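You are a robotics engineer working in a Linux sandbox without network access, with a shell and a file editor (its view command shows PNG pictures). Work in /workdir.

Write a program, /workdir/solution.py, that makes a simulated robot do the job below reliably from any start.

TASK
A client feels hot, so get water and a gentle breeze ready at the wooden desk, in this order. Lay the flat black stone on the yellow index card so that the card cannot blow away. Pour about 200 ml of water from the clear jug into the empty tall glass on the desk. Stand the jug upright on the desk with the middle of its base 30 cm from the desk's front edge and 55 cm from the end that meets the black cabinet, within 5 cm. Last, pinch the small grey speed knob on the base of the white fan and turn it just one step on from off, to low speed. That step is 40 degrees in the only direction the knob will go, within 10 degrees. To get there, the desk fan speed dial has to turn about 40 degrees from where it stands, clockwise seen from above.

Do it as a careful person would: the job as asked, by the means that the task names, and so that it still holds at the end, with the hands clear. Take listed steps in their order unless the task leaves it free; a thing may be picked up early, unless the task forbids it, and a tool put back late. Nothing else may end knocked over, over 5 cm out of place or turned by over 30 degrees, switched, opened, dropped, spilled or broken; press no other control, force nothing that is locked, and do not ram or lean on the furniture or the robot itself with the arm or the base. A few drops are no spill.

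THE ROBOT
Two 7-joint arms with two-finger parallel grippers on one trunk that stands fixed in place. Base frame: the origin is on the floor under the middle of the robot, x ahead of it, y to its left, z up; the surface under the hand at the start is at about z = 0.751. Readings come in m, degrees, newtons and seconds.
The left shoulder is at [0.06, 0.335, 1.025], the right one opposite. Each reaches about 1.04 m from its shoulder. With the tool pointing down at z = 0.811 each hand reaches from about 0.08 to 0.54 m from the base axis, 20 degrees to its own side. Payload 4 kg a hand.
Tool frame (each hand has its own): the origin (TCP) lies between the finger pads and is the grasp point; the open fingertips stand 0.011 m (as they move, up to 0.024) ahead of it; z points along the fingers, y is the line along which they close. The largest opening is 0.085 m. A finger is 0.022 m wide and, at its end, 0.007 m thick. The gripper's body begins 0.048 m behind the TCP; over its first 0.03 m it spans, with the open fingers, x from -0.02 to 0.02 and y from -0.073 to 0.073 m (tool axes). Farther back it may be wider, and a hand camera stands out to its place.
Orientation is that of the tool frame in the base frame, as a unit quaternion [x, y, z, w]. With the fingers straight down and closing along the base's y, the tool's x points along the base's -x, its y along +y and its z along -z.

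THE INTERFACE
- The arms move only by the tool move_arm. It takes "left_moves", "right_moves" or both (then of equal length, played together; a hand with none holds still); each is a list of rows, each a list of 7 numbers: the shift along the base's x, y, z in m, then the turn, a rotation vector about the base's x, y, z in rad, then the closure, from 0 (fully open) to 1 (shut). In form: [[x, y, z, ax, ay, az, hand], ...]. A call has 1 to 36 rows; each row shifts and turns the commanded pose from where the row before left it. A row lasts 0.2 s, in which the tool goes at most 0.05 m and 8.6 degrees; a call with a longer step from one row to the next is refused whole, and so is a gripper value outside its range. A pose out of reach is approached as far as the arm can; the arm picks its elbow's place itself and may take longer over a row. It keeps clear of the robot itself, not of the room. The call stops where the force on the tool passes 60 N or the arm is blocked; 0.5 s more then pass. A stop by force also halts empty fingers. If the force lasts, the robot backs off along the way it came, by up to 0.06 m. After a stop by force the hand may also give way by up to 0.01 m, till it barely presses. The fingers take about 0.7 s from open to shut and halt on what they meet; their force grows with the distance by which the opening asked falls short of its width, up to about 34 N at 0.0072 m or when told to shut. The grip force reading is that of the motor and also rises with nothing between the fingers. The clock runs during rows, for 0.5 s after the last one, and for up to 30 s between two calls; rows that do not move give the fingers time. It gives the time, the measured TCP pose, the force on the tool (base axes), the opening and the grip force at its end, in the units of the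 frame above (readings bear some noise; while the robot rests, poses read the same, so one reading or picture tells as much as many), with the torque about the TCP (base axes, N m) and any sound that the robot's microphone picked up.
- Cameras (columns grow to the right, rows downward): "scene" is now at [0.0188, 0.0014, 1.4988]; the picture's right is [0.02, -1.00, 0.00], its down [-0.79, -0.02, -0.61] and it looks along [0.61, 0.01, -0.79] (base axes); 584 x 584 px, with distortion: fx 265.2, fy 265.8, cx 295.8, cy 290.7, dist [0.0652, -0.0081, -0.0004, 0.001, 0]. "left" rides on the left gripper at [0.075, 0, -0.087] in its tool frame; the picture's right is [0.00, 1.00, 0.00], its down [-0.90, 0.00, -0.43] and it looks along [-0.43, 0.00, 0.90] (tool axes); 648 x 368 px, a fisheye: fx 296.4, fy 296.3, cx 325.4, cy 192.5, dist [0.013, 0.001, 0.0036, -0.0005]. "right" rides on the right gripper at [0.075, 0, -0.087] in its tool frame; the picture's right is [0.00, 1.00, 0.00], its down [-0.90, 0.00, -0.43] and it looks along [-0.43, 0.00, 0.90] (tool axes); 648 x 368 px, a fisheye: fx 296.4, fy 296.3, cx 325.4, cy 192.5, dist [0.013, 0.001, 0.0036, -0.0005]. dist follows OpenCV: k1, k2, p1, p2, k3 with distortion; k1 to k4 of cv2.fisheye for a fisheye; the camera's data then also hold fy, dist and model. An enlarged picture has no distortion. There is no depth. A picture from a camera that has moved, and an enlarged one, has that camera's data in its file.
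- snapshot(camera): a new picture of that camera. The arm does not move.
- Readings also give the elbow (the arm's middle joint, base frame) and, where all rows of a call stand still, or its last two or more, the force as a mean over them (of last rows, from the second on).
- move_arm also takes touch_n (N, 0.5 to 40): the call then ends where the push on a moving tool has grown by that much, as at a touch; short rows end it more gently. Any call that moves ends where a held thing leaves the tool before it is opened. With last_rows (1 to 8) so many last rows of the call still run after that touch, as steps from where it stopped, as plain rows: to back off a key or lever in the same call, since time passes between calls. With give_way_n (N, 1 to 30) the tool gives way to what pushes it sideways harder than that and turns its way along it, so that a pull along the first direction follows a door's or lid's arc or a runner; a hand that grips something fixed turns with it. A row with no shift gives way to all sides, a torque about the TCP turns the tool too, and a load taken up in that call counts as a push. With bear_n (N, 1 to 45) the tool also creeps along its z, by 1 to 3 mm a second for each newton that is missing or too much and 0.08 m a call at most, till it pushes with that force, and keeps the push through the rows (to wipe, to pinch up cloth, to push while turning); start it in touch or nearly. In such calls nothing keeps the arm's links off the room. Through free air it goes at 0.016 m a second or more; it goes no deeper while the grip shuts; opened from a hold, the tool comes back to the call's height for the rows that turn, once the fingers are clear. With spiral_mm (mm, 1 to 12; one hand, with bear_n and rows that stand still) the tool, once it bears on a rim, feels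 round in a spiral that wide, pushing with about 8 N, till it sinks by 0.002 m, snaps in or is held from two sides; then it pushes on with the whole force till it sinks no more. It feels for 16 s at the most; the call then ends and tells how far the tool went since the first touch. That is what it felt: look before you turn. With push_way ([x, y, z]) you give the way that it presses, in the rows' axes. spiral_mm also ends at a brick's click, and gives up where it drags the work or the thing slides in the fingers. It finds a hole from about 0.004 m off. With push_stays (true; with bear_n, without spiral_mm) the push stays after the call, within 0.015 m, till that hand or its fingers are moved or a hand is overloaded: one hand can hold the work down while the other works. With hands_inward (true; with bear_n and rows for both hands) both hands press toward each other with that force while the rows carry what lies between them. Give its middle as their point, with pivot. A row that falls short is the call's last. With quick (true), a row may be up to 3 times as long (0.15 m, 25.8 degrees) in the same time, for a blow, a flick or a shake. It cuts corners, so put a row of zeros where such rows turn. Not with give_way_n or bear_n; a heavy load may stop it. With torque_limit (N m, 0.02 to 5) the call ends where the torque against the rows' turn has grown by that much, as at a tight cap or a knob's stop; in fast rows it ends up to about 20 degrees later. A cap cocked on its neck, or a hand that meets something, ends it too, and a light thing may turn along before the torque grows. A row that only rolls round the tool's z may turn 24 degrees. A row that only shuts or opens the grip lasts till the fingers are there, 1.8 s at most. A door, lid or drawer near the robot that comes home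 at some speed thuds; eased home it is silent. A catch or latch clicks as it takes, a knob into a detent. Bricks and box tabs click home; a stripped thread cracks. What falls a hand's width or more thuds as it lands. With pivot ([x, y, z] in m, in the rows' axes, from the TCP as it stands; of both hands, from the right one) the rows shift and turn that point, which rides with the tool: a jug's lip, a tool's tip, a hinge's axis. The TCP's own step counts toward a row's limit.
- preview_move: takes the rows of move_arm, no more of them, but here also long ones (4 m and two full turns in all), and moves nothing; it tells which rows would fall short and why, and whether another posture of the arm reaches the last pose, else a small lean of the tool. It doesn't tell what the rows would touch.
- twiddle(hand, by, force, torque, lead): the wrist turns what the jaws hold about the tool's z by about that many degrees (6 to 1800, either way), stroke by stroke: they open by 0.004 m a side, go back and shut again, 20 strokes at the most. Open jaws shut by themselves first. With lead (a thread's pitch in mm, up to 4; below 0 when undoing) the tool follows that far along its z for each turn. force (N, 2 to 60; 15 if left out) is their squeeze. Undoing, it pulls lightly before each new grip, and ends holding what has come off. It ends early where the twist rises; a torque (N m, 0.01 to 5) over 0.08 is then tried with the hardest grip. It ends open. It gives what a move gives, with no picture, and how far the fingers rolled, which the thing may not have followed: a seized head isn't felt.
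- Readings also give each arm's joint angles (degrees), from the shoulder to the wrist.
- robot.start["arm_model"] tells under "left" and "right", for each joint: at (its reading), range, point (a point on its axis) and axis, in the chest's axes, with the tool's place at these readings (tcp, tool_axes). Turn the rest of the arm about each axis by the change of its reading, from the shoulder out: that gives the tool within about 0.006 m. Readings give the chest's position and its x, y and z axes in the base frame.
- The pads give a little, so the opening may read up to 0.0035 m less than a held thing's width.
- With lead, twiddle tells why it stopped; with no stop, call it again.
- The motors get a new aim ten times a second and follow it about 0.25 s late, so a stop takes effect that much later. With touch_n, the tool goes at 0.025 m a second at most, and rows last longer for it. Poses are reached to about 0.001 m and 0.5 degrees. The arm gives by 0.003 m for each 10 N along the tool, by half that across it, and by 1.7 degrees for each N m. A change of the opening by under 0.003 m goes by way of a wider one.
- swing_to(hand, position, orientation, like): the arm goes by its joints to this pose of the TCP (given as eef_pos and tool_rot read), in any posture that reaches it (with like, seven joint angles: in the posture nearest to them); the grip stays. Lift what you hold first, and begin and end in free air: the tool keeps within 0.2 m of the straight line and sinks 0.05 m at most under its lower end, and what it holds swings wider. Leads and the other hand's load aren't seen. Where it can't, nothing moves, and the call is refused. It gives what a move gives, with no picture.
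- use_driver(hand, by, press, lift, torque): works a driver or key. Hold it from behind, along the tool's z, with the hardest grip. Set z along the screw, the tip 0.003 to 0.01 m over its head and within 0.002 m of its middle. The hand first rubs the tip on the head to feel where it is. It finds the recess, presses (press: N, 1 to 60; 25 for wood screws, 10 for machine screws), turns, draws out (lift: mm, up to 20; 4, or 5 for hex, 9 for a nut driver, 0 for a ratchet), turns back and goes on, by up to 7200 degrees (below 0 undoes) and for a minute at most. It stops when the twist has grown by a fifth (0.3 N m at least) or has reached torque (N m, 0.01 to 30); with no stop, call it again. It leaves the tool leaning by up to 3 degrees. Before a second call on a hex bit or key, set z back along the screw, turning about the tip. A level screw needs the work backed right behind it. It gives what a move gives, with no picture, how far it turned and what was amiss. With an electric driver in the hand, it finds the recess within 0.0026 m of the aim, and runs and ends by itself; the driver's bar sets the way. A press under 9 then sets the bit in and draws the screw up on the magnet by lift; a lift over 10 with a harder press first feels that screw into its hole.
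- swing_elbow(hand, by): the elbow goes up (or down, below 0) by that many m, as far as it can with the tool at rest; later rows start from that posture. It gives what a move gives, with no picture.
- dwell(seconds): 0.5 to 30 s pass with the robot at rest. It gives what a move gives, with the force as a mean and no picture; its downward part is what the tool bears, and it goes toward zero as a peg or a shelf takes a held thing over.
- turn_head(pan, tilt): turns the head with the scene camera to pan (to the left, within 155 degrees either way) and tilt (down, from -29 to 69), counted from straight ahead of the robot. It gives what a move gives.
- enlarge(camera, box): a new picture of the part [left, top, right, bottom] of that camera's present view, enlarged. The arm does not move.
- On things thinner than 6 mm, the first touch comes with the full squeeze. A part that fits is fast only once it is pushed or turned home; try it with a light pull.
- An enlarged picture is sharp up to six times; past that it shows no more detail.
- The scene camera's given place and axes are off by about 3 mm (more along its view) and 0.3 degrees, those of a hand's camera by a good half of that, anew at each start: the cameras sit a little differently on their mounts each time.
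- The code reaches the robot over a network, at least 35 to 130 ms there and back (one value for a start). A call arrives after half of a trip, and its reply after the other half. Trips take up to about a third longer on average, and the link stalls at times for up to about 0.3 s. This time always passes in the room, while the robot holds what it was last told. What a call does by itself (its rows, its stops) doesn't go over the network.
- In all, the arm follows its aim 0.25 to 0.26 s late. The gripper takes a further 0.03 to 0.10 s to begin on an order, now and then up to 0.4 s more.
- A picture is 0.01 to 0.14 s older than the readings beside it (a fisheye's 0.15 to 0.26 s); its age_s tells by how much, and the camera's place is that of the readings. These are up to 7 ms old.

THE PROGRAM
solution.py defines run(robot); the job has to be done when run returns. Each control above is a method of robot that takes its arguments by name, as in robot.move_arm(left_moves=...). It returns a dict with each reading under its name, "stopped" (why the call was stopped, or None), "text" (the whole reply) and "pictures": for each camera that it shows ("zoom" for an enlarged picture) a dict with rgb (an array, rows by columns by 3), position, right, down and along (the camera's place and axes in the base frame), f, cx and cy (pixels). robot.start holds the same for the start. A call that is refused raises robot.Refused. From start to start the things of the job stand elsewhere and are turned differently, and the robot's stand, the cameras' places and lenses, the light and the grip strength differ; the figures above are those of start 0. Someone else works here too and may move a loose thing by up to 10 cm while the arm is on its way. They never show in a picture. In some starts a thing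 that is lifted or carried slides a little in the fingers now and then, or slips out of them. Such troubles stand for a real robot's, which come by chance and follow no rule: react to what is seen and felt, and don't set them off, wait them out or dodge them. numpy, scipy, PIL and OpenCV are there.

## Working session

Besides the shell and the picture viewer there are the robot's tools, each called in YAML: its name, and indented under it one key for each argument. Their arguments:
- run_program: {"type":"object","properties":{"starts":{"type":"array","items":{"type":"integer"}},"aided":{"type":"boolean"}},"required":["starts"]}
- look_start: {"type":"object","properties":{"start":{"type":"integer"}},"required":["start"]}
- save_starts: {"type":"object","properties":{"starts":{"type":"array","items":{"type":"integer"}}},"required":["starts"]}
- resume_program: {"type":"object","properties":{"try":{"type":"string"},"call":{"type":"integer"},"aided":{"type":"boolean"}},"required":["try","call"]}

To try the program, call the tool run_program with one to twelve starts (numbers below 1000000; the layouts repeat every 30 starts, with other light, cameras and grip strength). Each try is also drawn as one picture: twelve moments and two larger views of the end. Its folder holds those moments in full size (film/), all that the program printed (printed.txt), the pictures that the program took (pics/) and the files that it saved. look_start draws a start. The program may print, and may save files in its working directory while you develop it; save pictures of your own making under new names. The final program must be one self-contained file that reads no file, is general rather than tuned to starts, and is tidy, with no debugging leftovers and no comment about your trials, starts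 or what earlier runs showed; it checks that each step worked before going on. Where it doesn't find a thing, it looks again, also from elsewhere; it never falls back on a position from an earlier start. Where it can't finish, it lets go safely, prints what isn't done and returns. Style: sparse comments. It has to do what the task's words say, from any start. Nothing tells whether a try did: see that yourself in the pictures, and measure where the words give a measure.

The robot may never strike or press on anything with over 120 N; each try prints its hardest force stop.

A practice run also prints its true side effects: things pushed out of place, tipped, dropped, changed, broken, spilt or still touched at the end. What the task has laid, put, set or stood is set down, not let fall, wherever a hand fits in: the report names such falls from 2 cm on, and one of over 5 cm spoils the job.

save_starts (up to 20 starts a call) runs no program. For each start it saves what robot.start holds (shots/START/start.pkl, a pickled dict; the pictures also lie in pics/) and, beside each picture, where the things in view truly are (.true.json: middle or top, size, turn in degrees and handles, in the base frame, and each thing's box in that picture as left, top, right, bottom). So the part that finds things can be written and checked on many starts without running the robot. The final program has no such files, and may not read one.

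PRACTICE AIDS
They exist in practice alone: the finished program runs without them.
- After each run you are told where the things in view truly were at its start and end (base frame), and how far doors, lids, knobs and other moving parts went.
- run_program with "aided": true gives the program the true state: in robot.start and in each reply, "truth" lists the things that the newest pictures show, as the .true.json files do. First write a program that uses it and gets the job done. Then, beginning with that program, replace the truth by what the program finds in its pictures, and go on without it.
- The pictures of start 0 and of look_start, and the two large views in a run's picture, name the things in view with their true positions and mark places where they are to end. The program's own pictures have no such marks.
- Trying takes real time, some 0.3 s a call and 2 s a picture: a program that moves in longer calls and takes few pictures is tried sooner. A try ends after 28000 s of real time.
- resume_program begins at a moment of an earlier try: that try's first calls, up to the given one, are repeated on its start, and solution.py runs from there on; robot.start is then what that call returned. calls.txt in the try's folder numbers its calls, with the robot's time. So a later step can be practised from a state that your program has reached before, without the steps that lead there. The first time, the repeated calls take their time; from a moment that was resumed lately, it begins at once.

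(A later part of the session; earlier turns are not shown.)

```bash
cd /workdir; ls; wc -l src/*.py; ls runs | tail -20
```

```text
__pycache__
dev
pics
runs
shots
solution.py
src
src_v1
src_v2
start0
   85 src/a_base.py
  197 src/b_vision.py
   68 src/c_desk.py
  262 src/d_arm.py
  549 src/e_job.py
 1161 total
009_start46
009_start49
010_start30
010_start33
010_start35
010_start37
010_start38
010_start41
011_start31
011_start44
011_start45
011_start47
011_start48
011_start62
011_start64
011_start66
011_start72
011_start73
011_start76
011_start79
```

```bash
cd /workdir; cat src/a_base.py src/b_vision.py
```

```text
"""Weights the card with the stone, pours a glass of water, stands the jug in its place and sets the fan to low."""
from contextlib import suppress
from dataclasses import dataclass
from types import SimpleNamespace

import cv2
import numpy as np
from numpy.linalg import inv, norm
from scipy import ndimage, stats
from scipy.spatial.transform import Rotation

DESK = 0.751
RNG = np.random.default_rng(0)


class Failed(Exception):
    """A step could not be done."""


# Poses are 4 x 4 matrices, or stacks of them. Angles are in degrees.

def shift(x=0.0, y=0.0, z=0.0):
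    offset = np.stack(np.broadcast_arrays(x, y, z), -1)
    pose = np.tile(np.eye(4), offset.shape[:-1] + (1, 1))
    pose[..., :3, 3] = offset
    return pose


def turn(axis, degrees):
    i, j = {'x': (1, 2), 'y': (2, 0), 'z': (0, 1)}[axis]
    angle = np.radians(degrees)
    pose = shift(np.zeros_like(angle))
    pose[..., i, i] = pose[..., j, j] = np.cos(angle)
    pose[..., j, i], pose[..., i, j] = np.sin(angle), -np.sin(angle)
    return pose


def standing(x, y, heading=0.0):
    return shift(x, y, DESK) @ turn('z', heading)


def aimed(heading, pitch):
    """The tool pointing along heading and down by pitch, its camera on top."""
    return turn('z', heading) @ turn('y', pitch + 90) @ turn('z', 180)


def place(pose):
    return pose[..., :3, 3]


def spot(pose):
    return pose[..., :2, 3]


def heading_of(pose):
    return np.degrees(np.arctan2(pose[..., 1, 0], pose[..., 0, 0]))


def tilt_of(pose):
    return np.degrees(np.arccos(pose[2, 2]))


def wrapped(degrees, period=360):
    return (degrees + period / 2) % period - period / 2


def carried(pose, points):
    return points @ np.swapaxes(pose[..., :3, :3], -1, -2) + place(pose)[..., None, :]


def twist(start, end):
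    """The shift and the rotation vector that lead from one pose to another."""
    spin = Rotation.from_matrix(end[..., :3, :3] @ np.swapaxes(start[..., :3, :3], -1, -2)).as_rotvec()
    return np.concatenate([place(end) - place(start), spin], -1)


def twisted(pose, by):
    moved = np.array(np.broadcast_to(pose, by.shape[:-1] + (4, 4)))
    moved[..., :3, :3] = Rotation.from_rotvec(by[..., 3:]).as_matrix() @ moved[..., :3, :3]
    moved[..., :3, 3] += by[..., :3]
    return moved


def combinations(*choices):
    return [grid.ravel() for grid in np.meshgrid(*choices, indexing='ij')]


# Seeing

@dataclass(eq=False)
class Thing:
    """A thing's outline (a dark line, or an edge with the lower shade inside) and its bulk as upright cylinders."""
    name: str
    points: np.ndarray
    shade: tuple
    contrast: float
    width: float
    enough: float
    line: bool = False
    period: float = 360
    farthest: float = 1.1
    bulk: tuple = ()  # x, y, radius, bottom, top


AROUND = np.linspace(-np.pi, np.pi, 48, endpoint=False)


def ring(radius, height, squash=1.0):
    return np.stack(np.broadcast_arrays(radius * np.cos(AROUND), squash * radius * np.sin(AROUND), height), -1)


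def oblong(length, width, height):
    corners = np.array([(-1, -1), (1, -1), (1, 1), (-1, 1), (-1, -1)]) * (length / 2, width / 2)
    sides = np.concatenate([np.linspace(a, b, 10)[1:-1] for a, b in zip(corners, corners[1:])])
    return np.column_stack([sides, np.full(len(sides), height)])


GREY = np.array([0.3, 0.5, 0.2])
DARK = np.log(50)
CARD_SIZE = np.array([0.127, 0.076])
JUG = Thing('jug', ring(0.0488 + 0.0131 * np.exp(-(AROUND / 0.346) ** 2), 0.209), GREY, 0.35, 0.003, 0.42, line=True,
            bulk=((0, 0, 0.062, 0, 0.21), (-0.085, 0, 0.028, 0.04, 0.19)))
GLASS = Thing('glass', ring(0.0332, 0.157), GREY, 0.35, 0.003, 0.42, line=True, period=0,
              bulk=((0, 0, 0.036, 0, 0.158),))
STONE = Thing('stone', ring(0.0375, 0.011, 0.755), (2, 0, -1), 0.9, 0.006, 0.62, period=180, farthest=0.82,
              bulk=((-0.009, 0, 0.029, 0, 0.032), (0.009, 0, 0.029, 0, 0.032)))
CARD = Thing('card', oblong(*CARD_SIZE, 0.002), (-0.5, -0.5, 1), 0.8, 0.005, 0.4, period=180,
             bulk=((-0.03, 0, 0.048, 0, 0.002), (0.03, 0, 0.048, 0, 0.002)))
FAN = Thing('fan', ring(0.108, 0.006), (1, 0, -1), 0.25, 0.006, 0.5, period=0,
            bulk=tuple((-0.02, y, 0.06, 0.12, 0.41) for y in (-0.085, 0, 0.085)))
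KNOB = Thing('knob', ring(0.0152, np.where(np.cos(AROUND) < 0, 0.036, 0.05)), GREY, 0.4, 0.002, 0.45, period=0)
MARK = Thing('mark', oblong(0.0075, 0.0022, 0.061), -GREY, 0.4, 0.0006, 0.45, period=180)
LIP = shift(0.062, 0, 0.209)


def cylinders(things):
    """The bulk of things at their poses, in the base frame."""
    return np.array([(*spot(pose @ shift(x, y)), radius, DESK + bottom, DESK + top)
                     for thing, pose in things.items() for x, y, radius, bottom, top in thing.bulk])


class Picture:
    def __init__(self, data, camera):
        self.data, self.camera = data, camera
        self.eye = np.array(data['position'], float)
        self.axes = np.array([data['right'], data['down'], data['along']], np.float32)
        self.light = np.log(data['rgb'].astype(np.float32) + 6)

    def project(self, points):
        data = self.data
        x, y, z = np.moveaxis((points - self.eye).astype(np.float32) @ self.axes.T, -1, 0)
        k = [float(value) for value in data.get('dist', ())]
        if data.get('model') == 'fisheye':
            radius = np.hypot(x, y) + 1e-9
            angle = np.arctan2(radius, z)
            scale = angle * np.polyval(k[::-1] + [1], angle ** 2) / radius
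        else:
            scale = 1 / np.maximum(z, 1e-3)
            if k:
                scale *= np.polyval([k[4], k[1], k[0], 1], np.minimum((x * x + y * y) * scale ** 2, 4))
        pixels = [data['f'] * x * scale + data['cx'], data.get('fy', data['f']) * y * scale + data['cy']]
        return np.stack(pixels, -1).astype(np.float32)

    def pixels_across(self, length, near):
        return length * self.data['f'] / max(0.1, norm(near - self.eye))

    def scorer(self, thing, near):
        """A function that tells, from 0 to 1, how much of the thing's outline shows at each of some poses."""
        reach = max(1.3, self.pixels_across(thing.width, near))
        image = cv2.GaussianBlur(self.light @ np.float32(thing.shade), (0, 0), 0.35 * reach)

        def score(poses):
            pixels = self.project(carried(poses, thing.points))
            along = np.roll(pixels, -1, 1) - np.roll(pixels, 1, 1)
            out = along[..., ::-1] * np.float32([-reach, reach]) / (np.hypot(along[..., :1], along[..., 1:]) + 1e-6)
            inner, outer = sample(image, pixels - out), sample(image, pixels + out)
            contrast = outer - inner
            if thing.line:  # against the dark a rim shows bright, or not at all
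                middle, beside = sample(image, pixels), np.maximum(inner, outer)
                contrast = np.maximum(np.minimum(inner, outer) - middle,
                                      (beside < DARK) * np.maximum(middle - beside, 0.05))
            return np.tanh(np.fmax(contrast, 0) / thing.contrast).mean(1)
        return score

    def matches(self, thing, near, reach, count=1):
        """The thing's likeliest poses on the desk within reach of a spot, as (score, pose)."""
        score = self.scorer(thing, centre_of(thing, near))
        pitch = thing.width * (0.8 if thing.line else 1.2)
        x, y = (np.arange(low, high, pitch) for low, high in zip(near - reach, near + reach))
        grid = np.column_stack(combinations(x, y, np.arange(0, 180, 15) if thing.period == 180 else [0]))
        scores = np.concatenate([score(standing(*part.T)) for part in np.array_split(grid, len(grid) // 5000 + 1)])
        found = []
        for _ in range(count):
            seed = grid[scores.argmax()]
            scores[norm(grid[:, :2] - seed[:2], axis=1) < 0.04] = 0
            step = np.array([pitch, pitch, 10 if thing.period else 0])
            trials = seed + RNG.uniform(-1, 1, (3000, 3)) * (1.5 * pitch, 1.5 * pitch, thing.period / 2)
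            best, top = climb(lambda values: score(standing(*values.T)), trials, step / 2)
            found.append((top, standing(*best)))
        return sorted(found, key=lambda each: -each[0])

    def find(self, thing, near, reach, hidden=0.0):
        """The thing's pose, or None. So large a share of its outline may be hidden."""
        score, pose = self.matches(thing, near, reach, 2 if reach > 0.05 else 1)[0]
        return pose if score > thing.enough * (1 - hidden) else None

    def find_held_jug(self, expected, tool):
        """The jug's pose in the fingers, where it may have swung a lot and slid a little, or None."""
        mouth = expected @ shift(z=LIP[2, 3])
        score = self.scorer(JUG, place(mouth))
        spread = np.array([0.008, 0.008, 0.008, 0.11, 0.11, 0.11])
        trials = spread * RNG.normal(size=(20000, 6))
        trials[:, :3] += np.cross(trials[:, 3:], place(mouth) - place(tool))

        def fit(changes):
            moves = twisted(mouth, changes) @ inv(mouth)
            slide = norm(place(moves @ tool) - place(tool), axis=1)
            return score(moves @ expected) - (slide / 0.045) ** 2 - (norm(changes[:, 3:], axis=1) / 0.9) ** 2

        best, top = climb(fit, trials, spread / 3, 20)
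        return twisted(mouth, best) @ inv(mouth) @ expected if top > 0.3 else None


def sample(image, pixels):
    return cv2.remap(image, pixels, None, cv2.INTER_LINEAR, borderValue=(np.nan,) * 4)


def centre_of(thing, near):
    return np.array([*near, DESK + thing.points[:, 2].mean()])


def climb(score, trials, step, rounds=14):
    """The best of the trials, bettered by ever smaller random steps, and its score."""
    for _ in range(rounds):
        best = trials[np.argsort(-score(trials))[:20]]
        trials = np.concatenate([best, np.repeat(best, 15, 0) + step * RNG.normal(size=(300, len(step)))])
        step = step * 0.02 ** (1 / rounds)
    scores = score(trials)
    return trials[scores.argmax()], scores.max()


class Eyes:
    def __init__(self, robot):
        self.robot, self.pan, self.head = robot, None, None

    def face(self, pan):
        if pan != self.pan:
            self.robot.turn_head(pan=pan, tilt=52)
            self.pan, self.head = pan, self.snapshot('scene')
        return self.head

    def snapshot(self, camera):
        return Picture(self.robot.snapshot(camera=camera)['pictures'][camera], camera)

    def enlarged(self, view, middle, half):
        size = np.array(view.light.shape[1::-1])
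        half = np.clip(half, 20, size.min() / 2)
        middle = np.clip(middle, half, size - half)
        box = [int(edge) for edge in (*(middle - half), *(middle + half))]
        return Picture(self.robot.enlarge(camera=view.camera, box=box)['pictures']['zoom'], view.camera)

    def overview(self):
        data = self.head.data
        return self.enlarged(self.head, (data['cx'], data['cy']), 0.78 * data['f'])

    def close_up(self, point, radius, view=None):
        view = view or self.head
        return self.enlarged(view, view.project(point), view.pixels_across(radius, point))

    def glance(self, thing, near, reach, view=None):
        radius = reach + norm(thing.points[:, :2], axis=1).max() + 0.02
        return self.close_up(centre_of(thing, near), radius, view).find(thing, near, reach)

    def search(self, thing, view):
        """Looks all over the desk, and then closely at the likeliest places."""
        picture = self.overview() if view is self.head else view
        middle, reach = np.array([(0.16 + thing.farthest) / 2, 0]), np.array([(thing.farthest - 0.16) / 2, 0.52])
        for _, guess in picture.matches(thing, middle, reach, 5):
            pose = self.glance(thing, spot(guess), 0.04, view)
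            if pose is not None:
                return pose
        return None
```

```bash
cd /workdir; cat src/c_desk.py src/d_arm.py
```

```text
class Desk:
    """The desk's edges and a rough height map of what stays on it, from one picture of the head camera."""
    CELL = 0.005
    LOW = (0.1, -0.75)
    HEIGHTS = (0.02, 0.05, 0.075, 0.1, 0.24)
    END_CAP = 0.058  # the dark, rounded end of the top, beyond the wood

    def __init__(self, picture, loose):
        x, y = np.meshgrid(*(np.arange(low, low + size, self.CELL) for low, size in zip(self.LOW, (1.1, 1.6))),
                           indexing='ij')
        cells = np.dstack([x, y, np.full_like(x, DESK)])
        light = sample(cv2.GaussianBlur(picture.light, (0, 0), 1), picture.project(cells))
        warmth = light[..., 0] - light[..., 2]
        wood = (abs(x - 0.5) < 0.2) & (abs(y) < 0.35) & np.isfinite(warmth)
        lit = light[..., 1] > np.median(light[wood, 1]) - 1.1
        redder = warmth - np.median(warmth[wood])
        trend = np.dstack([np.ones_like(x), x, y, x * y, y * y])
        for _ in range(3):
            labels, _ = ndimage.label(ndimage.binary_opening((abs(redder) < 0.13) & lit, iterations=2))
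            wood = labels == np.bincount(labels[labels > 0]).argmax()
            redder = warmth - trend @ np.linalg.lstsq(trend[wood], warmth[wood], rcond=None)[0]

        columns, rows = (wood.sum(0) > 30) & (abs(y[0]) < 0.4), wood.sum(1) > 30
        slope = stats.siegelslopes(np.where(wood, x, 9).min(0)[columns], y[0, columns])[0]
        self.inward = np.array([1, -slope]) / np.hypot(1, slope)
        self.leftward = np.array([-self.inward[1], self.inward[0]])
        depth, along = cells[..., :2] @ self.inward, cells[..., :2] @ self.leftward
        self.front = np.median(np.where(wood, depth, 9).min(0)[columns])
        self.back = np.percentile(np.where(wood, depth, 0).max(0)[columns], 70)
        self.end = np.percentile(np.where(wood, along, 9).min(1)[rows], 25) - self.END_CAP
        if not 0.6 < self.back - self.front < 1.0 or not self.LOW[1] < self.end < -0.2:
            raise Failed("the desk's edges are not to be seen")

        for *middle, radius, bottom, top in cylinders(loose):
            points = np.concatenate([ring(radius + 0.02, bottom), ring(radius + 0.02, top)]) + (*middle, 0)
            shadow = picture.eye + (points - picture.eye) * (DESK - picture.eye[2]) / (points - picture.eye)[:, 2:]
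            hull = cv2.convexHull(np.int32((shadow[:, 1::-1] - self.LOW[::-1]) / self.CELL))
            covered = cv2.fillConvexPoly(np.zeros(x.shape, np.uint8), hull, 1) > 0
            wood |= covered & ((top < DESK + 0.05) | (redder < 0.2))
        on_top = (depth > self.front + 0.01) & (depth < self.back - 0.01) & (along > self.end + self.END_CAP + 0.01)
        clutter = ndimage.binary_opening(~wood & on_top & np.isfinite(warmth))

        # A thing is no taller than its silhouette allows; only those that reach up to the wall count as tall.
        labels, _ = ndimage.label(clutter)
        tall = clutter & np.isin(labels, labels[depth > self.back - 0.03])
        gaps = []
        for below in (0,) + self.HEIGHTS[:-1]:
            stretch = (picture.eye[2] - DESK) / (picture.eye[2] - DESK - below)
            behind = picture.eye[:2] + (cells[..., :2] - picture.eye[:2]) * stretch
            clutter = clutter & self.lookup(~wood, behind) & (tall if below == self.HEIGHTS[-2] else True)
            gaps.append(ndimage.distance_transform_edt(~clutter) * self.CELL)
        self.gaps = np.dstack(gaps)

    def lookup(self, grid, spots):
        index = np.clip(np.rint((spots - self.LOW) / self.CELL).astype(int), 0, np.array(grid.shape[:2]) - 1)
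        return grid[index[..., 0], index[..., 1]]

    def at(self, from_front, from_end):
        return (np.multiply.outer(self.front + from_front, self.inward)
                + np.multiply.outer(self.end + from_end, self.leftward))

    def room(self, points):
        """How far the points are from the wall and from the things that stay where they are."""
        above = np.maximum(points[..., 2:] - DESK - self.HEIGHTS, 0)
        nearest = np.sqrt((self.lookup(self.gaps, points[..., :2]) ** 2 + above ** 2).min(-1))
        return np.minimum(nearest, self.back + 0.03 - points[..., :2] @ self.inward)


# Moving

SLOW = 0.07


class Chain:
    """An arm's kinematics, for many postures at once."""

    def __init__(self, start, side):
        model = start['arm_model'][side]
        chest = shift(*start['chest position'])
        chest[:3, :3] = np.transpose(start['chest axes'])
        self.zero = np.radians(model['at'])
        self.low, self.high = np.radians(model['range']).T
        self.points = carried(chest, np.array(model['point']))
        axes = np.array(model['axis']) @ chest[:3, :3].T
        self.axes = axes / norm(axes, axis=1, keepdims=True)
        self.screws = np.zeros((7, 4, 4))
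        self.screws[:, :3, :3] = np.cross(np.eye(3), self.axes[:, None])
        self.screws[:, :3, 3] = np.cross(self.points, self.axes)
        self.tool = chest @ shift(*model['tcp'])
        self.tool[:3, :3] = Rotation.from_matrix(chest[:3, :3] @ np.transpose(model['tool_axes'])).as_matrix()

    def forward(self, joints):
        """The tool's pose, and each joint's point and axis."""
        pose, points, axes = shift(np.zeros(len(joints))), [], []
        for angle, screw, point, axis in zip((joints - self.zero).T[..., None, None], self.screws, self.points, self.axes):
            points.append(pose[:, :3, :3] @ point + place(pose))
            axes.append(pose[:, :3, :3] @ axis)
            pose = pose @ (np.eye(4) + np.sin(angle) * screw + (1 - np.cos(angle)) * (screw @ screw))
        return pose @ self.tool, np.stack(points, 1), np.stack(axes, 1)

    def toward(self, joints, target, rounds):
        """Follows the target with the least motion of the joints, as the robot does."""
        for _ in range(rounds):
            tool, points, axes = self.forward(joints)
            effects = np.concatenate([np.cross(axes, place(tool)[:, None] - points), axes], -1)
            square = np.swapaxes(effects, 1, 2) @ effects + 1e-4 * np.eye(6)
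            change = (effects @ np.linalg.solve(square, twist(tool, target)[..., None]))[..., 0]
            change /= np.maximum(1, abs(change).max(1, keepdims=True) / 0.3)
            joints = np.clip(joints + change, self.low, self.high)
        return joints


class Arm:
    WIDEST = 0.085

    def __init__(self, robot, side):
        self.robot, self.side = robot, side
        self.chain = Chain(robot.start, side)
        self.outward = np.sign(self.chain.points[1, 1])
        self.rest = shift(0.3, 0.49 * self.outward, 1.21) @ aimed(0, 90)
        self.closure = 0.0
        self.read(robot.start)
        self.aim = self.pose

    def read(self, reply):
        self.pose = shift(*reply[f'{self.side}_eef_pos'])
        self.pose[:3, :3] = Rotation.from_quat(reply[f'{self.side}_tool_rot']).as_matrix()
        self.joints = np.radians(reply[f'{self.side}_joint angles'])
        self.opening = reply[f'{self.side}_opening']
        self.force = np.array(reply.get(f'{self.side}_mean force', reply[f'{self.side}_ft_force']))
        self.load = -self.force[2]
        if reply['stopped']:
            self.aim = self.pose
        return reply['stopped']

    def play(self, steps, **options):
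        rows = [[*map(float, step), float(self.closure)] for step in steps]
        return self.read(self.robot.move_arm(**{f'{self.side}_moves': rows}, **options))

    def go(self, pose, speed=0.15, touch=None):
        """Moves straight to a pose, easing in and out. With touch (N) it returns False if it met something."""
        by = twist(self.aim, pose)
        count = int(max(norm(by[:3]), norm(by[3:]) / 3) / (0.2 * speed)) + 2
        time = np.linspace(0, 1, count + 1)
        steps = np.outer(np.diff(3 * time ** 2 - 2 * time ** 3), by)
        for first in range(0, count, 36):
            stop = self.play(steps[first:first + 36], **({'touch_n': touch} if touch else {}))
            if stop and not touch:
                raise Failed(f'the {self.side} arm was stopped: {stop}')
            if stop:
                return False
        self.aim = pose
        return True

    def feel_to(self, pose):
        """Moves slowly to a pose, and backs off if something is in the way."""
        start = self.aim
        self.go(pose, 0.04, touch=4)
        if norm(place(self.pose) - place(pose)) > 0.008:
            self.go(start, 0.05)
            raise Failed(f'the {self.side} hand met something on its way')

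    def wipe(self, by):
        """Slides the fingertips sideways, pressing lightly on what they touch, and lifts them off."""
        self.play([np.array([*by, 0, 0, 0, 0]) / 10] * 10, bear_n=5)
        self.play([(0, 0, 0.003, 0, 0, 0)] * 8)
        self.aim = self.pose

    def give_way(self, per_newton):
        """Follows the force on the hand in small steps until none is left."""
        step = np.zeros(3)
        for _ in range(15):
            self.aim = shift(*step) @ self.aim
            self.play([np.pad(step, (0, 3))] + [np.zeros(6)] * 3)
            if norm(self.force) < 1.5:
                return
            step = self.force * min(per_newton, 0.004 / norm(self.force))

    def swing(self, pose, like):
        try:
            self.read(self.robot.swing_to(hand=self.side, position=place(pose).tolist(), like=np.degrees(like).tolist(),
                                          orientation=Rotation.from_matrix(pose[:3, :3]).as_quat().tolist()))
            self.aim = self.pose
        except self.robot.Refused:
            self.go(pose)

    def open(self, width):
        self.closure = 1 - min(width, self.WIDEST) / self.WIDEST
        self.play([np.zeros(6)])

    def pinch(self, thinnest, thickest):
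        self.open(0)
        if not thinnest < self.opening < thickest:
            raise Failed(f'the {self.side} fingers shut to {self.opening * 1000:.0f} mm')

    def holds(self):
        if self.closure == 1:
            self.open(0)
        return self.closure == 1 and self.opening > 0.003

    def let_go(self, width):
        """Takes the load off the fingers, opens them and draws them back, yielding wherever they catch."""
        self.give_way(0.0004)
        self.open(width)
        for length in (0.01, 0.02, 0.03, 0.04):
            self.give_way(0.003)
            self.go(self.aim @ shift(z=-length), 0.05)

    def weigh(self, seconds):
        self.read(self.robot.dwell(seconds=seconds))
        return self.load

    def overhead(self, pose):
        """The pose raised above the loose things and drawn in, where the arm is free to swing."""
        raised = shift(z=np.maximum(0, 1.08 - place(pose)[..., 2])) @ pose
        wrist = place(raised @ shift(z=-0.31)) - self.chain.points[1]
        far = norm(wrist[..., :2], axis=-1)
        excess = np.maximum(far - np.sqrt(np.maximum(0.62 ** 2 - wrist[..., 2] ** 2, 0.1)), place(pose)[..., 0] - 0.62)
        return shift(*(-np.maximum(excess, 0) / far * wrist[..., :2].T)) @ raised

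    def park(self):
        if norm(place(self.aim) - place(self.rest)) > 0.02:
            self.go(self.overhead(self.aim))
            self.swing(self.rest, np.radians([0, 0, 0, 80, 0, 100, 0]))


# Balls (x, y, z, radius) that fill the hand with its camera, and the jug.
HAND = np.array([(0, 0, -0.11, 0.042), (0, 0, -0.2, 0.048), (0, 0, -0.31, 0.055)]
                + [(x, side * y, z, radius) for side in (-1, 1) for x, y, z, radius in
                   ((0, 0.036, -0.015, 0.012), (0, 0.05, -0.06, 0.024), (0.07, 0.02, -0.095, 0.022),
                    (0.05, 0.025, -0.175, 0.028))])
JUG_BALLS = np.array([(0, 0, 0.065, 0.06), (0, 0, 0.16, 0.054), (0.055, 0, 0.2, 0.01), (-0.085, 0, 0.11, 0.03)]
                     + [(*point, 0) for point in ring(0.06, 0)[::6]])
STONE_BALLS = np.array([(*point, 0) for point in ring(0.037, 0, 0.76)[::8]])
HOPELESS = 10
POSTURES = np.radians([(0, 30, 0, 90, 0, 50, 0), (-30, 45, -40, 95, 0, 40, 35), (-55, 65, -78, 100, 0, 30, 70)])


class Ways:
    """Many ways that an arm might go, tried side by side. A way is dearer the nearer it comes to a limit or a thing.

    each holds an array for every choice made so far, with an entry for each way.
    """

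    def __init__(self, arm, room, **chosen):
        self.arm, self.room, self.balls = arm, room, None
        first = dict(chosen, joints=arm.joints, tool=arm.aim, load=0.0, price=0.0, strain=np.zeros(8))
        self.each = SimpleNamespace(**{name: np.array([value]) for name, value in first.items()})

    def costs(self):
        return self.each.price + (self.each.strain ** 2).sum(1) + HOPELESS * (self.each.strain.max(1) >= 1)

    def pick(self, index):
        vars(self.each).update({name: values[index] for name, values in vars(self.each).items()})

    def keep(self, count=None):
        order = np.argsort(self.costs())[:count]
        self.pick(order[:max(1, (self.costs()[order] < HOPELESS).sum())])

    def branch(self, price=0.0, **choices):
        """Goes on from every way with every one of the choices."""
        count = len(next(iter(choices.values())))
        old, new = combinations(np.arange(len(self.each.price)), np.arange(count))
        self.pick(old)
        vars(self.each).update({name: np.asarray(values)[new] for name, values in choices.items()})
        self.each.price = self.each.price + np.broadcast_to(price, count)[new]

    def best(self, purpose):
        self.keep(1)
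        if self.costs()[0] >= HOPELESS:
            raise Failed(f'the arm has no way to {purpose}')
        return SimpleNamespace(**{name: values[0] for name, values in vars(self.each).items()})

    def body(self, joints):
        """Balls that fill the arm from the elbow on, as middles and radii."""
        tool, points, _ = self.arm.chain.forward(joints)
        forearm = np.linspace(points[:, 3], points[:, 5], 4, endpoint=False, axis=1)
        return np.concatenate([carried(tool, HAND[:, :3]), forearm], 1), np.concatenate([HAND[:, 3], [0.055] * 4])

    def arrive(self, joints, target=None, haste=0.0, sideways=True):
        """Notes how much of each margin the postures use up: nothing at 0, all of it at 1."""
        chain, each = self.arm.chain, self.each
        tool, points, axes = chain.forward(joints)
        miss = 0 if target is None else norm(twist(tool, target) * (1, 1, 1, 0.2, 0.2, 0.2), axis=1)
        slack = np.minimum(joints - chain.low, chain.high - joints).min(1)
        shoulder, elbow, wrist = points[:, 1], points[:, 3], points[:, 5]
        moment = 19.4 * (elbow + wrist - 2 * shoulder) + (10.4 + each.load[:, None]) * (place(tool) - shoulder)
        torque = abs(np.cross(axes[:, 1], moment)[:, 2])
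        middles, radii = self.body(joints)
        arm_room = (np.minimum(self.room(middles), middles[..., 2] - DESK + 0.025) - radii).min(1)
        held_room = 1
        if self.balls is not None:
            held_room = (self.room(carried(tool @ inv(each.held), self.balls[:, :3])) - self.balls[:, 3]).min(1)
        strain = [miss / 0.004 - 0.25, 1 - slack / 0.25, haste / 6 - 0.5, abs(joints[:, 5]) / 4,
                  (1.0 - elbow[:, 2]) / 0.1, (torque - 30) / 5, 1 - arm_room / 0.045, (1 - held_room / 0.03) * sideways]
        each.strain = np.maximum(each.strain, np.stack(np.broadcast_arrays(*strain), 1))

    def enter(self, pose):
        """Swings the arm by its joints to over the poses, in several postures."""
        each = self.each
        each.tool = each.entry = self.arm.overhead(pose)
        self.branch(like=POSTURES)
        each.like = self.arm.chain.toward(each.like, each.entry, 25)
        for share in np.arange(1, 8) / 8:
            self.arrive(each.joints + share * (each.like - each.joints))
        each.joints = each.like
        self.arrive(each.joints, each.entry)
        self.keep()

    def go(self, target):
        each = self.each
        by = twist(each.tool, target)
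        length = 4 * norm(by[:, :3], axis=1) + norm(by[:, 3:], axis=1)
        count = int(length.max() / 0.16) + 1
        for share in np.arange(1, count + 1) / count:
            pose = twisted(each.tool, share * by)
            joints = self.arm.chain.toward(each.joints, pose, 3)
            haste = abs(joints - each.joints).max(1) / (length / count + 0.02)
            self.arrive(joints, pose, haste, norm(by[:, :2], axis=1) > 0.02)
            each.price = each.price + 0.02 * norm(joints - each.joints, axis=1)
            each.joints = joints
        each.tool = target
        self.keep()

    def follow(self, route):
        """Goes through the poses that route(each) lists."""
        for index in range(len(route(self.each))):
            self.go(route(self.each)[index])
```

```bash
cd /workdir; cat src/e_job.py | head -330
```

```text
# The job

WANTED_ML = 200
NEWTONS_PER_ML = 0.00981
ML_PER_DEGREE = 30
KNOB_STEP = 42.5  # just into the first speed
JUG_HEADINGS = np.arange(-180, 180, 20)
LEEWAY = np.concatenate([np.zeros((1, 2))] + [ring(radius, 0)[::3, :2] for radius in (0.012, 0.023, 0.033)])
CARGO = {JUG: (JUG_BALLS, 15.0), STONE: (STONE_BALLS, 1.0)}


def grips(grip, hanging, jaws, price, height=0.045, rise=0.0, tip=0.0):
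    """Tool poses in a thing's frame, and what the thing's weight makes of them once it hangs in the fingers.

    jaws: the opening to come in with, and the least and the most that the fingers may shut to.
    height: how high the thing is carried. rise: how far the hand comes down before it moves in.
    tip: how far the jug is leant forward as it is lifted, which eases its leverage on the fingers.
    """
    height, rise, tip = (np.broadcast_to(value, len(grip)) for value in (height, rise, tip))
    return dict(grip=grip, hanging=hanging, jaws=[jaws] * len(grip), price=price, height=height, rise=rise, tip=tip)


def stone_grips():
    """Across the stone, with the lowest part of the fingertips just over the desk and near the stone's middle."""
    heading, lean = combinations([-15, 0, 15, 165, 180, 195], [-30, -15, 0, 15, 30])
    side = np.sign(lean)
    grip = turn('z', heading) @ shift(0.005 * side, 0, 0.003) @ aimed(0, 90 + lean) @ shift(-0.011 * side, 0, -0.019)
    return grips(grip, grip, (0.085, 0.048, 0.078), (lean / 30) ** 2 + abs(wrapped(heading, 180)) / 100, height=0.04)


def handle_grips():
    """From the side, with the spout to the right of the hand. The jug is carried low, or higher over other things."""
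    pitch, height = combinations([20, 35], [0.045, 0.115])
    grip, hanging = (turn('z', 180) @ shift(0.1015, 0, 0.13) @ turn('y', lean) @ aimed(-90, pitch) for lean in (8, 21))
    price = 0.4 * (pitch > 20) + 0.4 * (height > 0.05)
    return grips(grip, hanging, (0.038, 0.011, 0.028), price, height, rise=0.1, tip=24)


def rim_grips():
    site, side, pitch = combinations([-130, -105, -80, -55, 55, 80, 105, 130], [-90, 90], [45, 60, 80])
    rim = turn('z', site) @ shift(0.0485, 0, np.where(pitch < 50, 0.196, 0.19))
    grip, hanging = (rim @ turn('y', sag) @ aimed(side, pitch) for sag in (0, 6))
    return grips(grip, hanging, (0.036, 0.003, 0.018), 0.1 + 0.1 * (pitch < 50))


def reaching(pose, way):
    """The tool's poses over a thing, before it and at it."""
    at = pose @ way.grip
    before = at @ shift(z=-0.1)
    return [shift(z=way.rise) @ before, before, at]


def lifting(way):
    """A jug too far off for the arm's strength is drawn nearer, with all the lift that the arm can give."""
    dragged = norm(spot(way.drag), axis=-1) > 0
    eased = shift(z=0.01 + 0.02 * dragged) @ way.origin @ way.grip
    tipped = way.origin @ shift(0.06) @ turn('y', way.tip) @ shift(-0.06)
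    return [eased, way.drag @ eased, way.drag @ shift(z=way.height) @ tipped @ way.hanging]


def lowering(way):
    return [shift(z=height) @ way.target @ way.hanging for height in (way.height, 0)]


def pouring(glass, way, tilt, back=0.014, up=0.02):
    """The jug's pose with its lip so far back from the glass's middle and over its rim, or higher to keep its foot up."""
    height = np.maximum(0.158 + up, way.height + LIP[2, 3] * np.cos(np.radians(tilt)))
    return standing(*spot(glass), way.heading) @ shift(-back, 0, height) @ turn('y', tilt) @ inv(LIP)


def tilting(glass, way):
    """The tool's poses that bring the jug to the glass and tilt it, short of pouring."""
    return [pouring(glass, way, 25, 0.06, 0.09) @ way.hanging, pouring(glass, way, 48, 0.03, 0.06) @ way.grip,
            pouring(glass, way, 57, 0.02, 0.04) @ way.grip]


def off_card(card, spots):
    """How far the spots lie outside the card, or inside it if below zero."""
    beyond = abs((spots - spot(card)) @ card[:2, :2]) - CARD_SIZE / 2
    return norm(np.maximum(beyond, 0), axis=-1) + np.minimum(beyond.max(-1), 0)


def all_round(spots, prices, headings):
    which, heading = combinations(np.arange(len(spots)), headings)
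    return dict(target=standing(*spots[which].T, heading), price=prices[which])


def joined(*choices):
    return {name: np.concatenate([each[name] for each in choices]) for name in choices[0]}


class Job:
    """Each step looks first, returns True if its work is done, and otherwise makes one go at it."""

    def __init__(self, robot):
        self.left, self.right = Arm(robot, 'left'), Arm(robot, 'right')
        self.eyes = Eyes(robot)
        self.things = {}
        self.desk = self.goal = self.knob_off = None
        self.poured, self.nudged = 0.0, False
        self.failed = []  # grips and pouring headings that went wrong

    def clear(self):
        """Sets down whatever a hand still holds, and parks both."""
        for arm in (self.left, self.right):
            if arm.closure == 1:
                if arm is self.left and arm.holds():
                    arm.go(shift(z=-0.2) @ arm.aim, 0.02, touch=max(4, arm.load))
                arm.let_go(max(arm.opening + 0.022, 0.036))
            arm.park()

    # Looking

    def views(self):
        for pan in (0, 25, -25):
            yield self.eyes.face(pan)
        for arm in (self.left, self.right):
            arm.go(shift(0.45, 0.2 * arm.outward, 1.2) @ aimed(-15 * arm.outward, 35))
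            yield self.eyes.snapshot(arm.side)
            arm.park()

    def locate(self, thing):
        """Finds a thing anew: about its last place, then all over the desk, then from elsewhere."""
        self.eyes.face(0)
        pose = self.eyes.glance(thing, spot(self.things[thing]), 0.11) if thing in self.things else None
        if pose is None:
            found = (self.eyes.search(thing, view) for view in self.views())
            pose = next((each for each in found if each is not None), None)
            self.clear()
            self.eyes.face(0)
        if pose is None:
            raise Failed(f'the {thing.name} is nowhere to be seen')
        self.things[thing] = pose
        return pose

    def stayed(self, thing, picture, within):
        """Takes the thing's pose from a new picture, and tells whether that is about where it was."""
        known = self.things[thing]
        seen = picture.find(thing, spot(known), 0.12, hidden=0.2)
        if seen is None:
            raise Failed(f'the {thing.name} is out of sight')
        turned = wrapped(heading_of(seen) - heading_of(known), thing.period or 360)
        if thing is JUG and abs(turned) > 10:  # the fingers hide its spout
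            turned = 0
        self.things[thing] = standing(*spot(seen), heading_of(known) + turned)
        return norm(spot(seen) - spot(known)) < within

    def survey(self):
        loose = {thing: self.locate(thing) for thing in (JUG, GLASS, STONE, CARD)}
        self.desk = Desk(self.eyes.overview(), loose)
        self.goal = self.desk.at(0.3, 0.55)
        self.locate(FAN)
        return True

    # Planning

    def room(self, *without):
        """A function that tells how far points are from all things but these."""
        robot = [(-0.05, 0, 0.08, 0, 2)]
        bulk = np.concatenate([robot, cylinders({k: v for k, v in self.things.items() if k not in (CARD, *without)})])

        def room(points):
            nearest = np.full(points.shape[:-1], 1.0) if self.desk in without else self.desk.room(points)
            for x, y, radius, bottom, top in bulk:
                beside = np.hypot(points[..., 0] - x, points[..., 1] - y) - radius
                over = np.maximum(points[..., 2] - top, bottom - points[..., 2] if bottom > DESK else -1)
                gap = np.hypot(np.maximum(beside, 0), np.maximum(over, 0)) + np.minimum(np.maximum(beside, over), 0)
                nearest = np.minimum(nearest, gap)
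            return nearest
        return room

    def surcharges(self, choices):
        return np.array([0.5 * sum(np.array_equal(choice, failed) for failed in self.failed) for choice in choices])

    def plan_taking(self, thing, choices, origins, may_drag=False):
        """Ways to grip the thing at one of some poses, and to lift it."""
        ways = Ways(self.left, self.room(thing))
        ways.branch(origin=origins, which=np.arange(len(origins)))
        ways.branch(**dict(choices, price=choices['price'] + self.surcharges(choices['grip'])))
        each = ways.each
        ways.enter(reaching(each.origin, each)[0])
        ways.follow(lambda each: reaching(each.origin, each))
        ways.branch(**(self.drags() if may_drag else dict(drag=[shift()])))
        ways.balls, each.held = CARGO[thing][0], each.grip
        ways.follow(lambda each: lifting(each)[:2])
        each.held, each.load = each.hanging, each.load + CARGO[thing][1]
        ways.go(lifting(each)[2])
        return ways

    def drags(self):
        """The shifts by which the jug may be drawn over the desk; those across the card are dear."""
        far = np.maximum(norm(spot(self.things[JUG]) - self.left.chain.points[1, :2]) - np.array([0.77, 0.73, 0.69, 0.64]), 0)
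        length, heading = combinations(np.unique(far[far > 0]), np.radians([140, 160, 180, 200, 220]))
        slides = np.concatenate([np.zeros((1, 2)), (length * [np.cos(heading), np.sin(heading)]).T])
        gap = off_card(self.things[CARD], spot(self.things[JUG]) + np.linspace(0, slides, 8)).min(0)
        length = norm(slides, axis=1)
        return dict(drag=shift(*slides.T), price=(length > 0) * (0.2 + length + 20 * np.maximum(0.07 - gap, 0)))

    def plan_holding(self, thing, way):
        """Ways on from where the hand now holds the thing."""
        ways = Ways(self.left, self.room(thing), grip=way.grip, hanging=way.hanging, held=way.hanging,
                    rise=way.rise, height=way.height, jaws=way.jaws)
        ways.balls, ways.each.load = CARGO[thing][0], ways.each.load + CARGO[thing][1]
        return ways

    def plan_putting(self, thing, ways, targets):
        ways.keep(max(20, 3000 // len(targets['price'])))
        ways.branch(**targets)
        ways.follow(lowering)
        ways.balls, ways.each.load = None, 0 * ways.each.load
        ways.follow(lambda each: reaching(each.target, each)[::-1])
        ways.go(self.left.overhead(ways.each.tool))
        return ways

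    def plan_pouring(self, ways):
        """Pours in which the head camera can see the glass's rim and the jug's mouth."""
        glass, each, eye = self.things[GLASS], ways.each, self.eyes.head.eye
        headings = np.arange(-210, -95, 10)
        ways.branch(heading=headings, price=self.surcharges(headings))
        ways.go(tilting(glass, each)[0])
        ways.room, each.held = self.room(JUG, GLASS), each.grip
        ways.follow(lambda each: tilting(glass, each)[1:] + [pouring(glass, each, 66) @ each.grip])
        jug = pouring(glass, each, 66)
        mouth = place(jug @ shift(z=LIP[2, 3]))
        middles, radii = ways.body(each.joints)
        with_jug = np.concatenate([middles, carried(jug, JUG_BALLS[:2, :3])], 1), np.append(radii, JUG_BALLS[:2, 3])
        for point, (middles, radii) in ((mouth, (middles, radii)), (centre_of(GLASS, spot(glass))[None], with_jug)):
            sight = (eye - point) / norm(eye - point, axis=1, keepdims=True)
            free = (norm(np.cross(middles - point[:, None], sight[:, None]), axis=2) - radii).min(1)
            each.price = each.price + np.clip(1 - free / 0.04, 0, 1.5) ** 2
        facing = (jug[:, :3, 2] * (eye - mouth)).sum(1) / norm(eye - mouth, axis=1)
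        each.price = each.price + 0.5 * np.maximum(1 - facing / 0.4, 0) ** 2
        ways.go(pouring(glass, each, 76) @ each.grip)
        return ways

    def jug_room(self, spots):
        return self.room(JUG)(ring(0.06, DESK) + np.pad(spots, ((0, 0), (0, 1)))[:, None]).min(1)

    def free_targets(self):
        """Poses for the jug on the bare desk, away from its final place."""
        spots = self.desk.at(*combinations(np.arange(0.15, 0.55, 0.06), np.arange(0.49, 0.86, 0.06)))
        room = np.minimum(self.jug_room(spots), off_card(self.things[CARD], spots) - 0.05)
        prices = np.maximum(1 - room / 0.05, 0) ** 2 + 0.5 * norm(spots - self.desk.at(0.38, 0.55), axis=1)
        usable = np.flatnonzero((room > 0.015) & (norm(spots - self.goal, axis=1) > 0.08))
        usable = usable[np.argsort(prices[usable])[:12]]
        return all_round(spots[usable], prices[usable], JUG_HEADINGS)

    def goal_targets(self):
        """Poses for the jug at its final place, as far off the card and the stone as that allows."""
        spots = self.goal + LEEWAY
        room = self.jug_room(spots)
        prices = (0.3 * (norm(LEEWAY, axis=1) / 0.033) ** 2 + np.maximum(1 - room / 0.02, 0) ** 2
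                  + HOPELESS * (room < 0.002) + np.maximum(1 - off_card(self.things[CARD], spots) / 0.066, 0))
        best = np.argsort(prices)[:6]
        targets = all_round(spots[best], prices[best] - min(prices.min(), 2), JUG_HEADINGS)
        middle = spot(targets['target'] @ shift(-0.023))  # of the jug with its handle
        return dict(targets, price=targets['price'] + 30 * np.maximum(norm(middle - self.goal, axis=1) - 0.036, 0))

    def card_targets(self):
        """Poses for the stone on the card, leaving room for the jug."""
        offset, heading = combinations([-0.028, -0.014, 0, 0.014, 0.028], np.arange(0, 360, 20))
        stones = self.things[CARD] @ shift(offset) @ turn('z', heading)
        gap = norm(carried(stones, STONE.points)[..., :2] - self.goal, axis=2).min(1)
        prices = 8 * abs(offset) + 25 * np.maximum(0.095 - gap, 0)
        return dict(target=stones, price=prices - prices.min())

    # Handling

    def hover(self, thing, way):
        """Brings the open hand over the thing, and centres it there by its own camera."""
        self.left.open(way.jaws[0])
        self.left.swing(way.entry, way.like)
        self.left.go(reaching(way.origin, way)[0])
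        if not self.stayed(thing, self.eyes.snapshot('left'), 0.035):
            raise Failed(f'the {thing.name} has been moved')
        way.origin = self.things[thing]
        self.left.go(reaching(way.origin, way)[0])

    def take(self, thing, way):
        self.hover(thing, way)
        arm, (_, before, at) = self.left, reaching(way.origin, way)
        self.failed.append(way.grip)
        if way.rise:
            arm.feel_to(before)
        arm.feel_to(at)
        arm.pinch(*way.jaws[1:])
        for pose in lifting(way):
            arm.go(pose, 0.04)
        self.check_hold(thing, way)
        self.failed.pop()

    def check_hold(self, thing, way):
        self.left.pinch(*way.jaws[1:])
        if self.left.load < CARGO[thing][1] / 2 - 3:
            raise Failed(f'the {thing.name} does not hang in the fingers')

    def regrip(self, way, grip, picture):
        """Corrects the grip now in effect by how the jug shows in a picture. Tells how far its foot was off, or None."""
        tool = self.left.aim
        seen = picture.find_held_jug(tool @ inv(grip), tool)
        if seen is None:
            return None
        slip = inv(seen) @ tool @ inv(grip)
        way.grip, way.hanging = slip @ way.grip, slip @ way.hanging
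        return norm(place(slip))

    def hangs_true(self, way):
        mouth = place(self.left.aim @ inv(way.hanging) @ shift(z=LIP[2, 3]))
        return (self.regrip(way, way.hanging, self.eyes.close_up(mouth, 0.11)) or 0) < 0.012

    def carry(self, thing, way, targets):
        way = self.plan_putting(thing, self.plan_holding(thing, way), targets).best(f'set the {thing.name} down')
        self.left.go(lowering(way)[0], SLOW)
        self.check_hold(thing, way)
        return way

    def set_down(self, thing, way):
        arm, (over, landing) = self.left, lowering(way)
        arm.go(over, 0.05)
        if arm.go(shift(z=-0.03) @ landing, 0.018, touch=max(3, arm.load / 2)):
            raise Failed(f'the {thing.name} did not meet the desk')
        arm.go(shift(z=place(arm.aim)[2] - place(landing)[2]) @ way.target @ way.grip, 0.05)
        self.things[thing] = way.target
        arm.let_go(way.jaws[0])
        if way.rise:
            arm.go(shift(z=way.rise) @ arm.aim, SLOW)

    def put_jug(self, way, targets):
```

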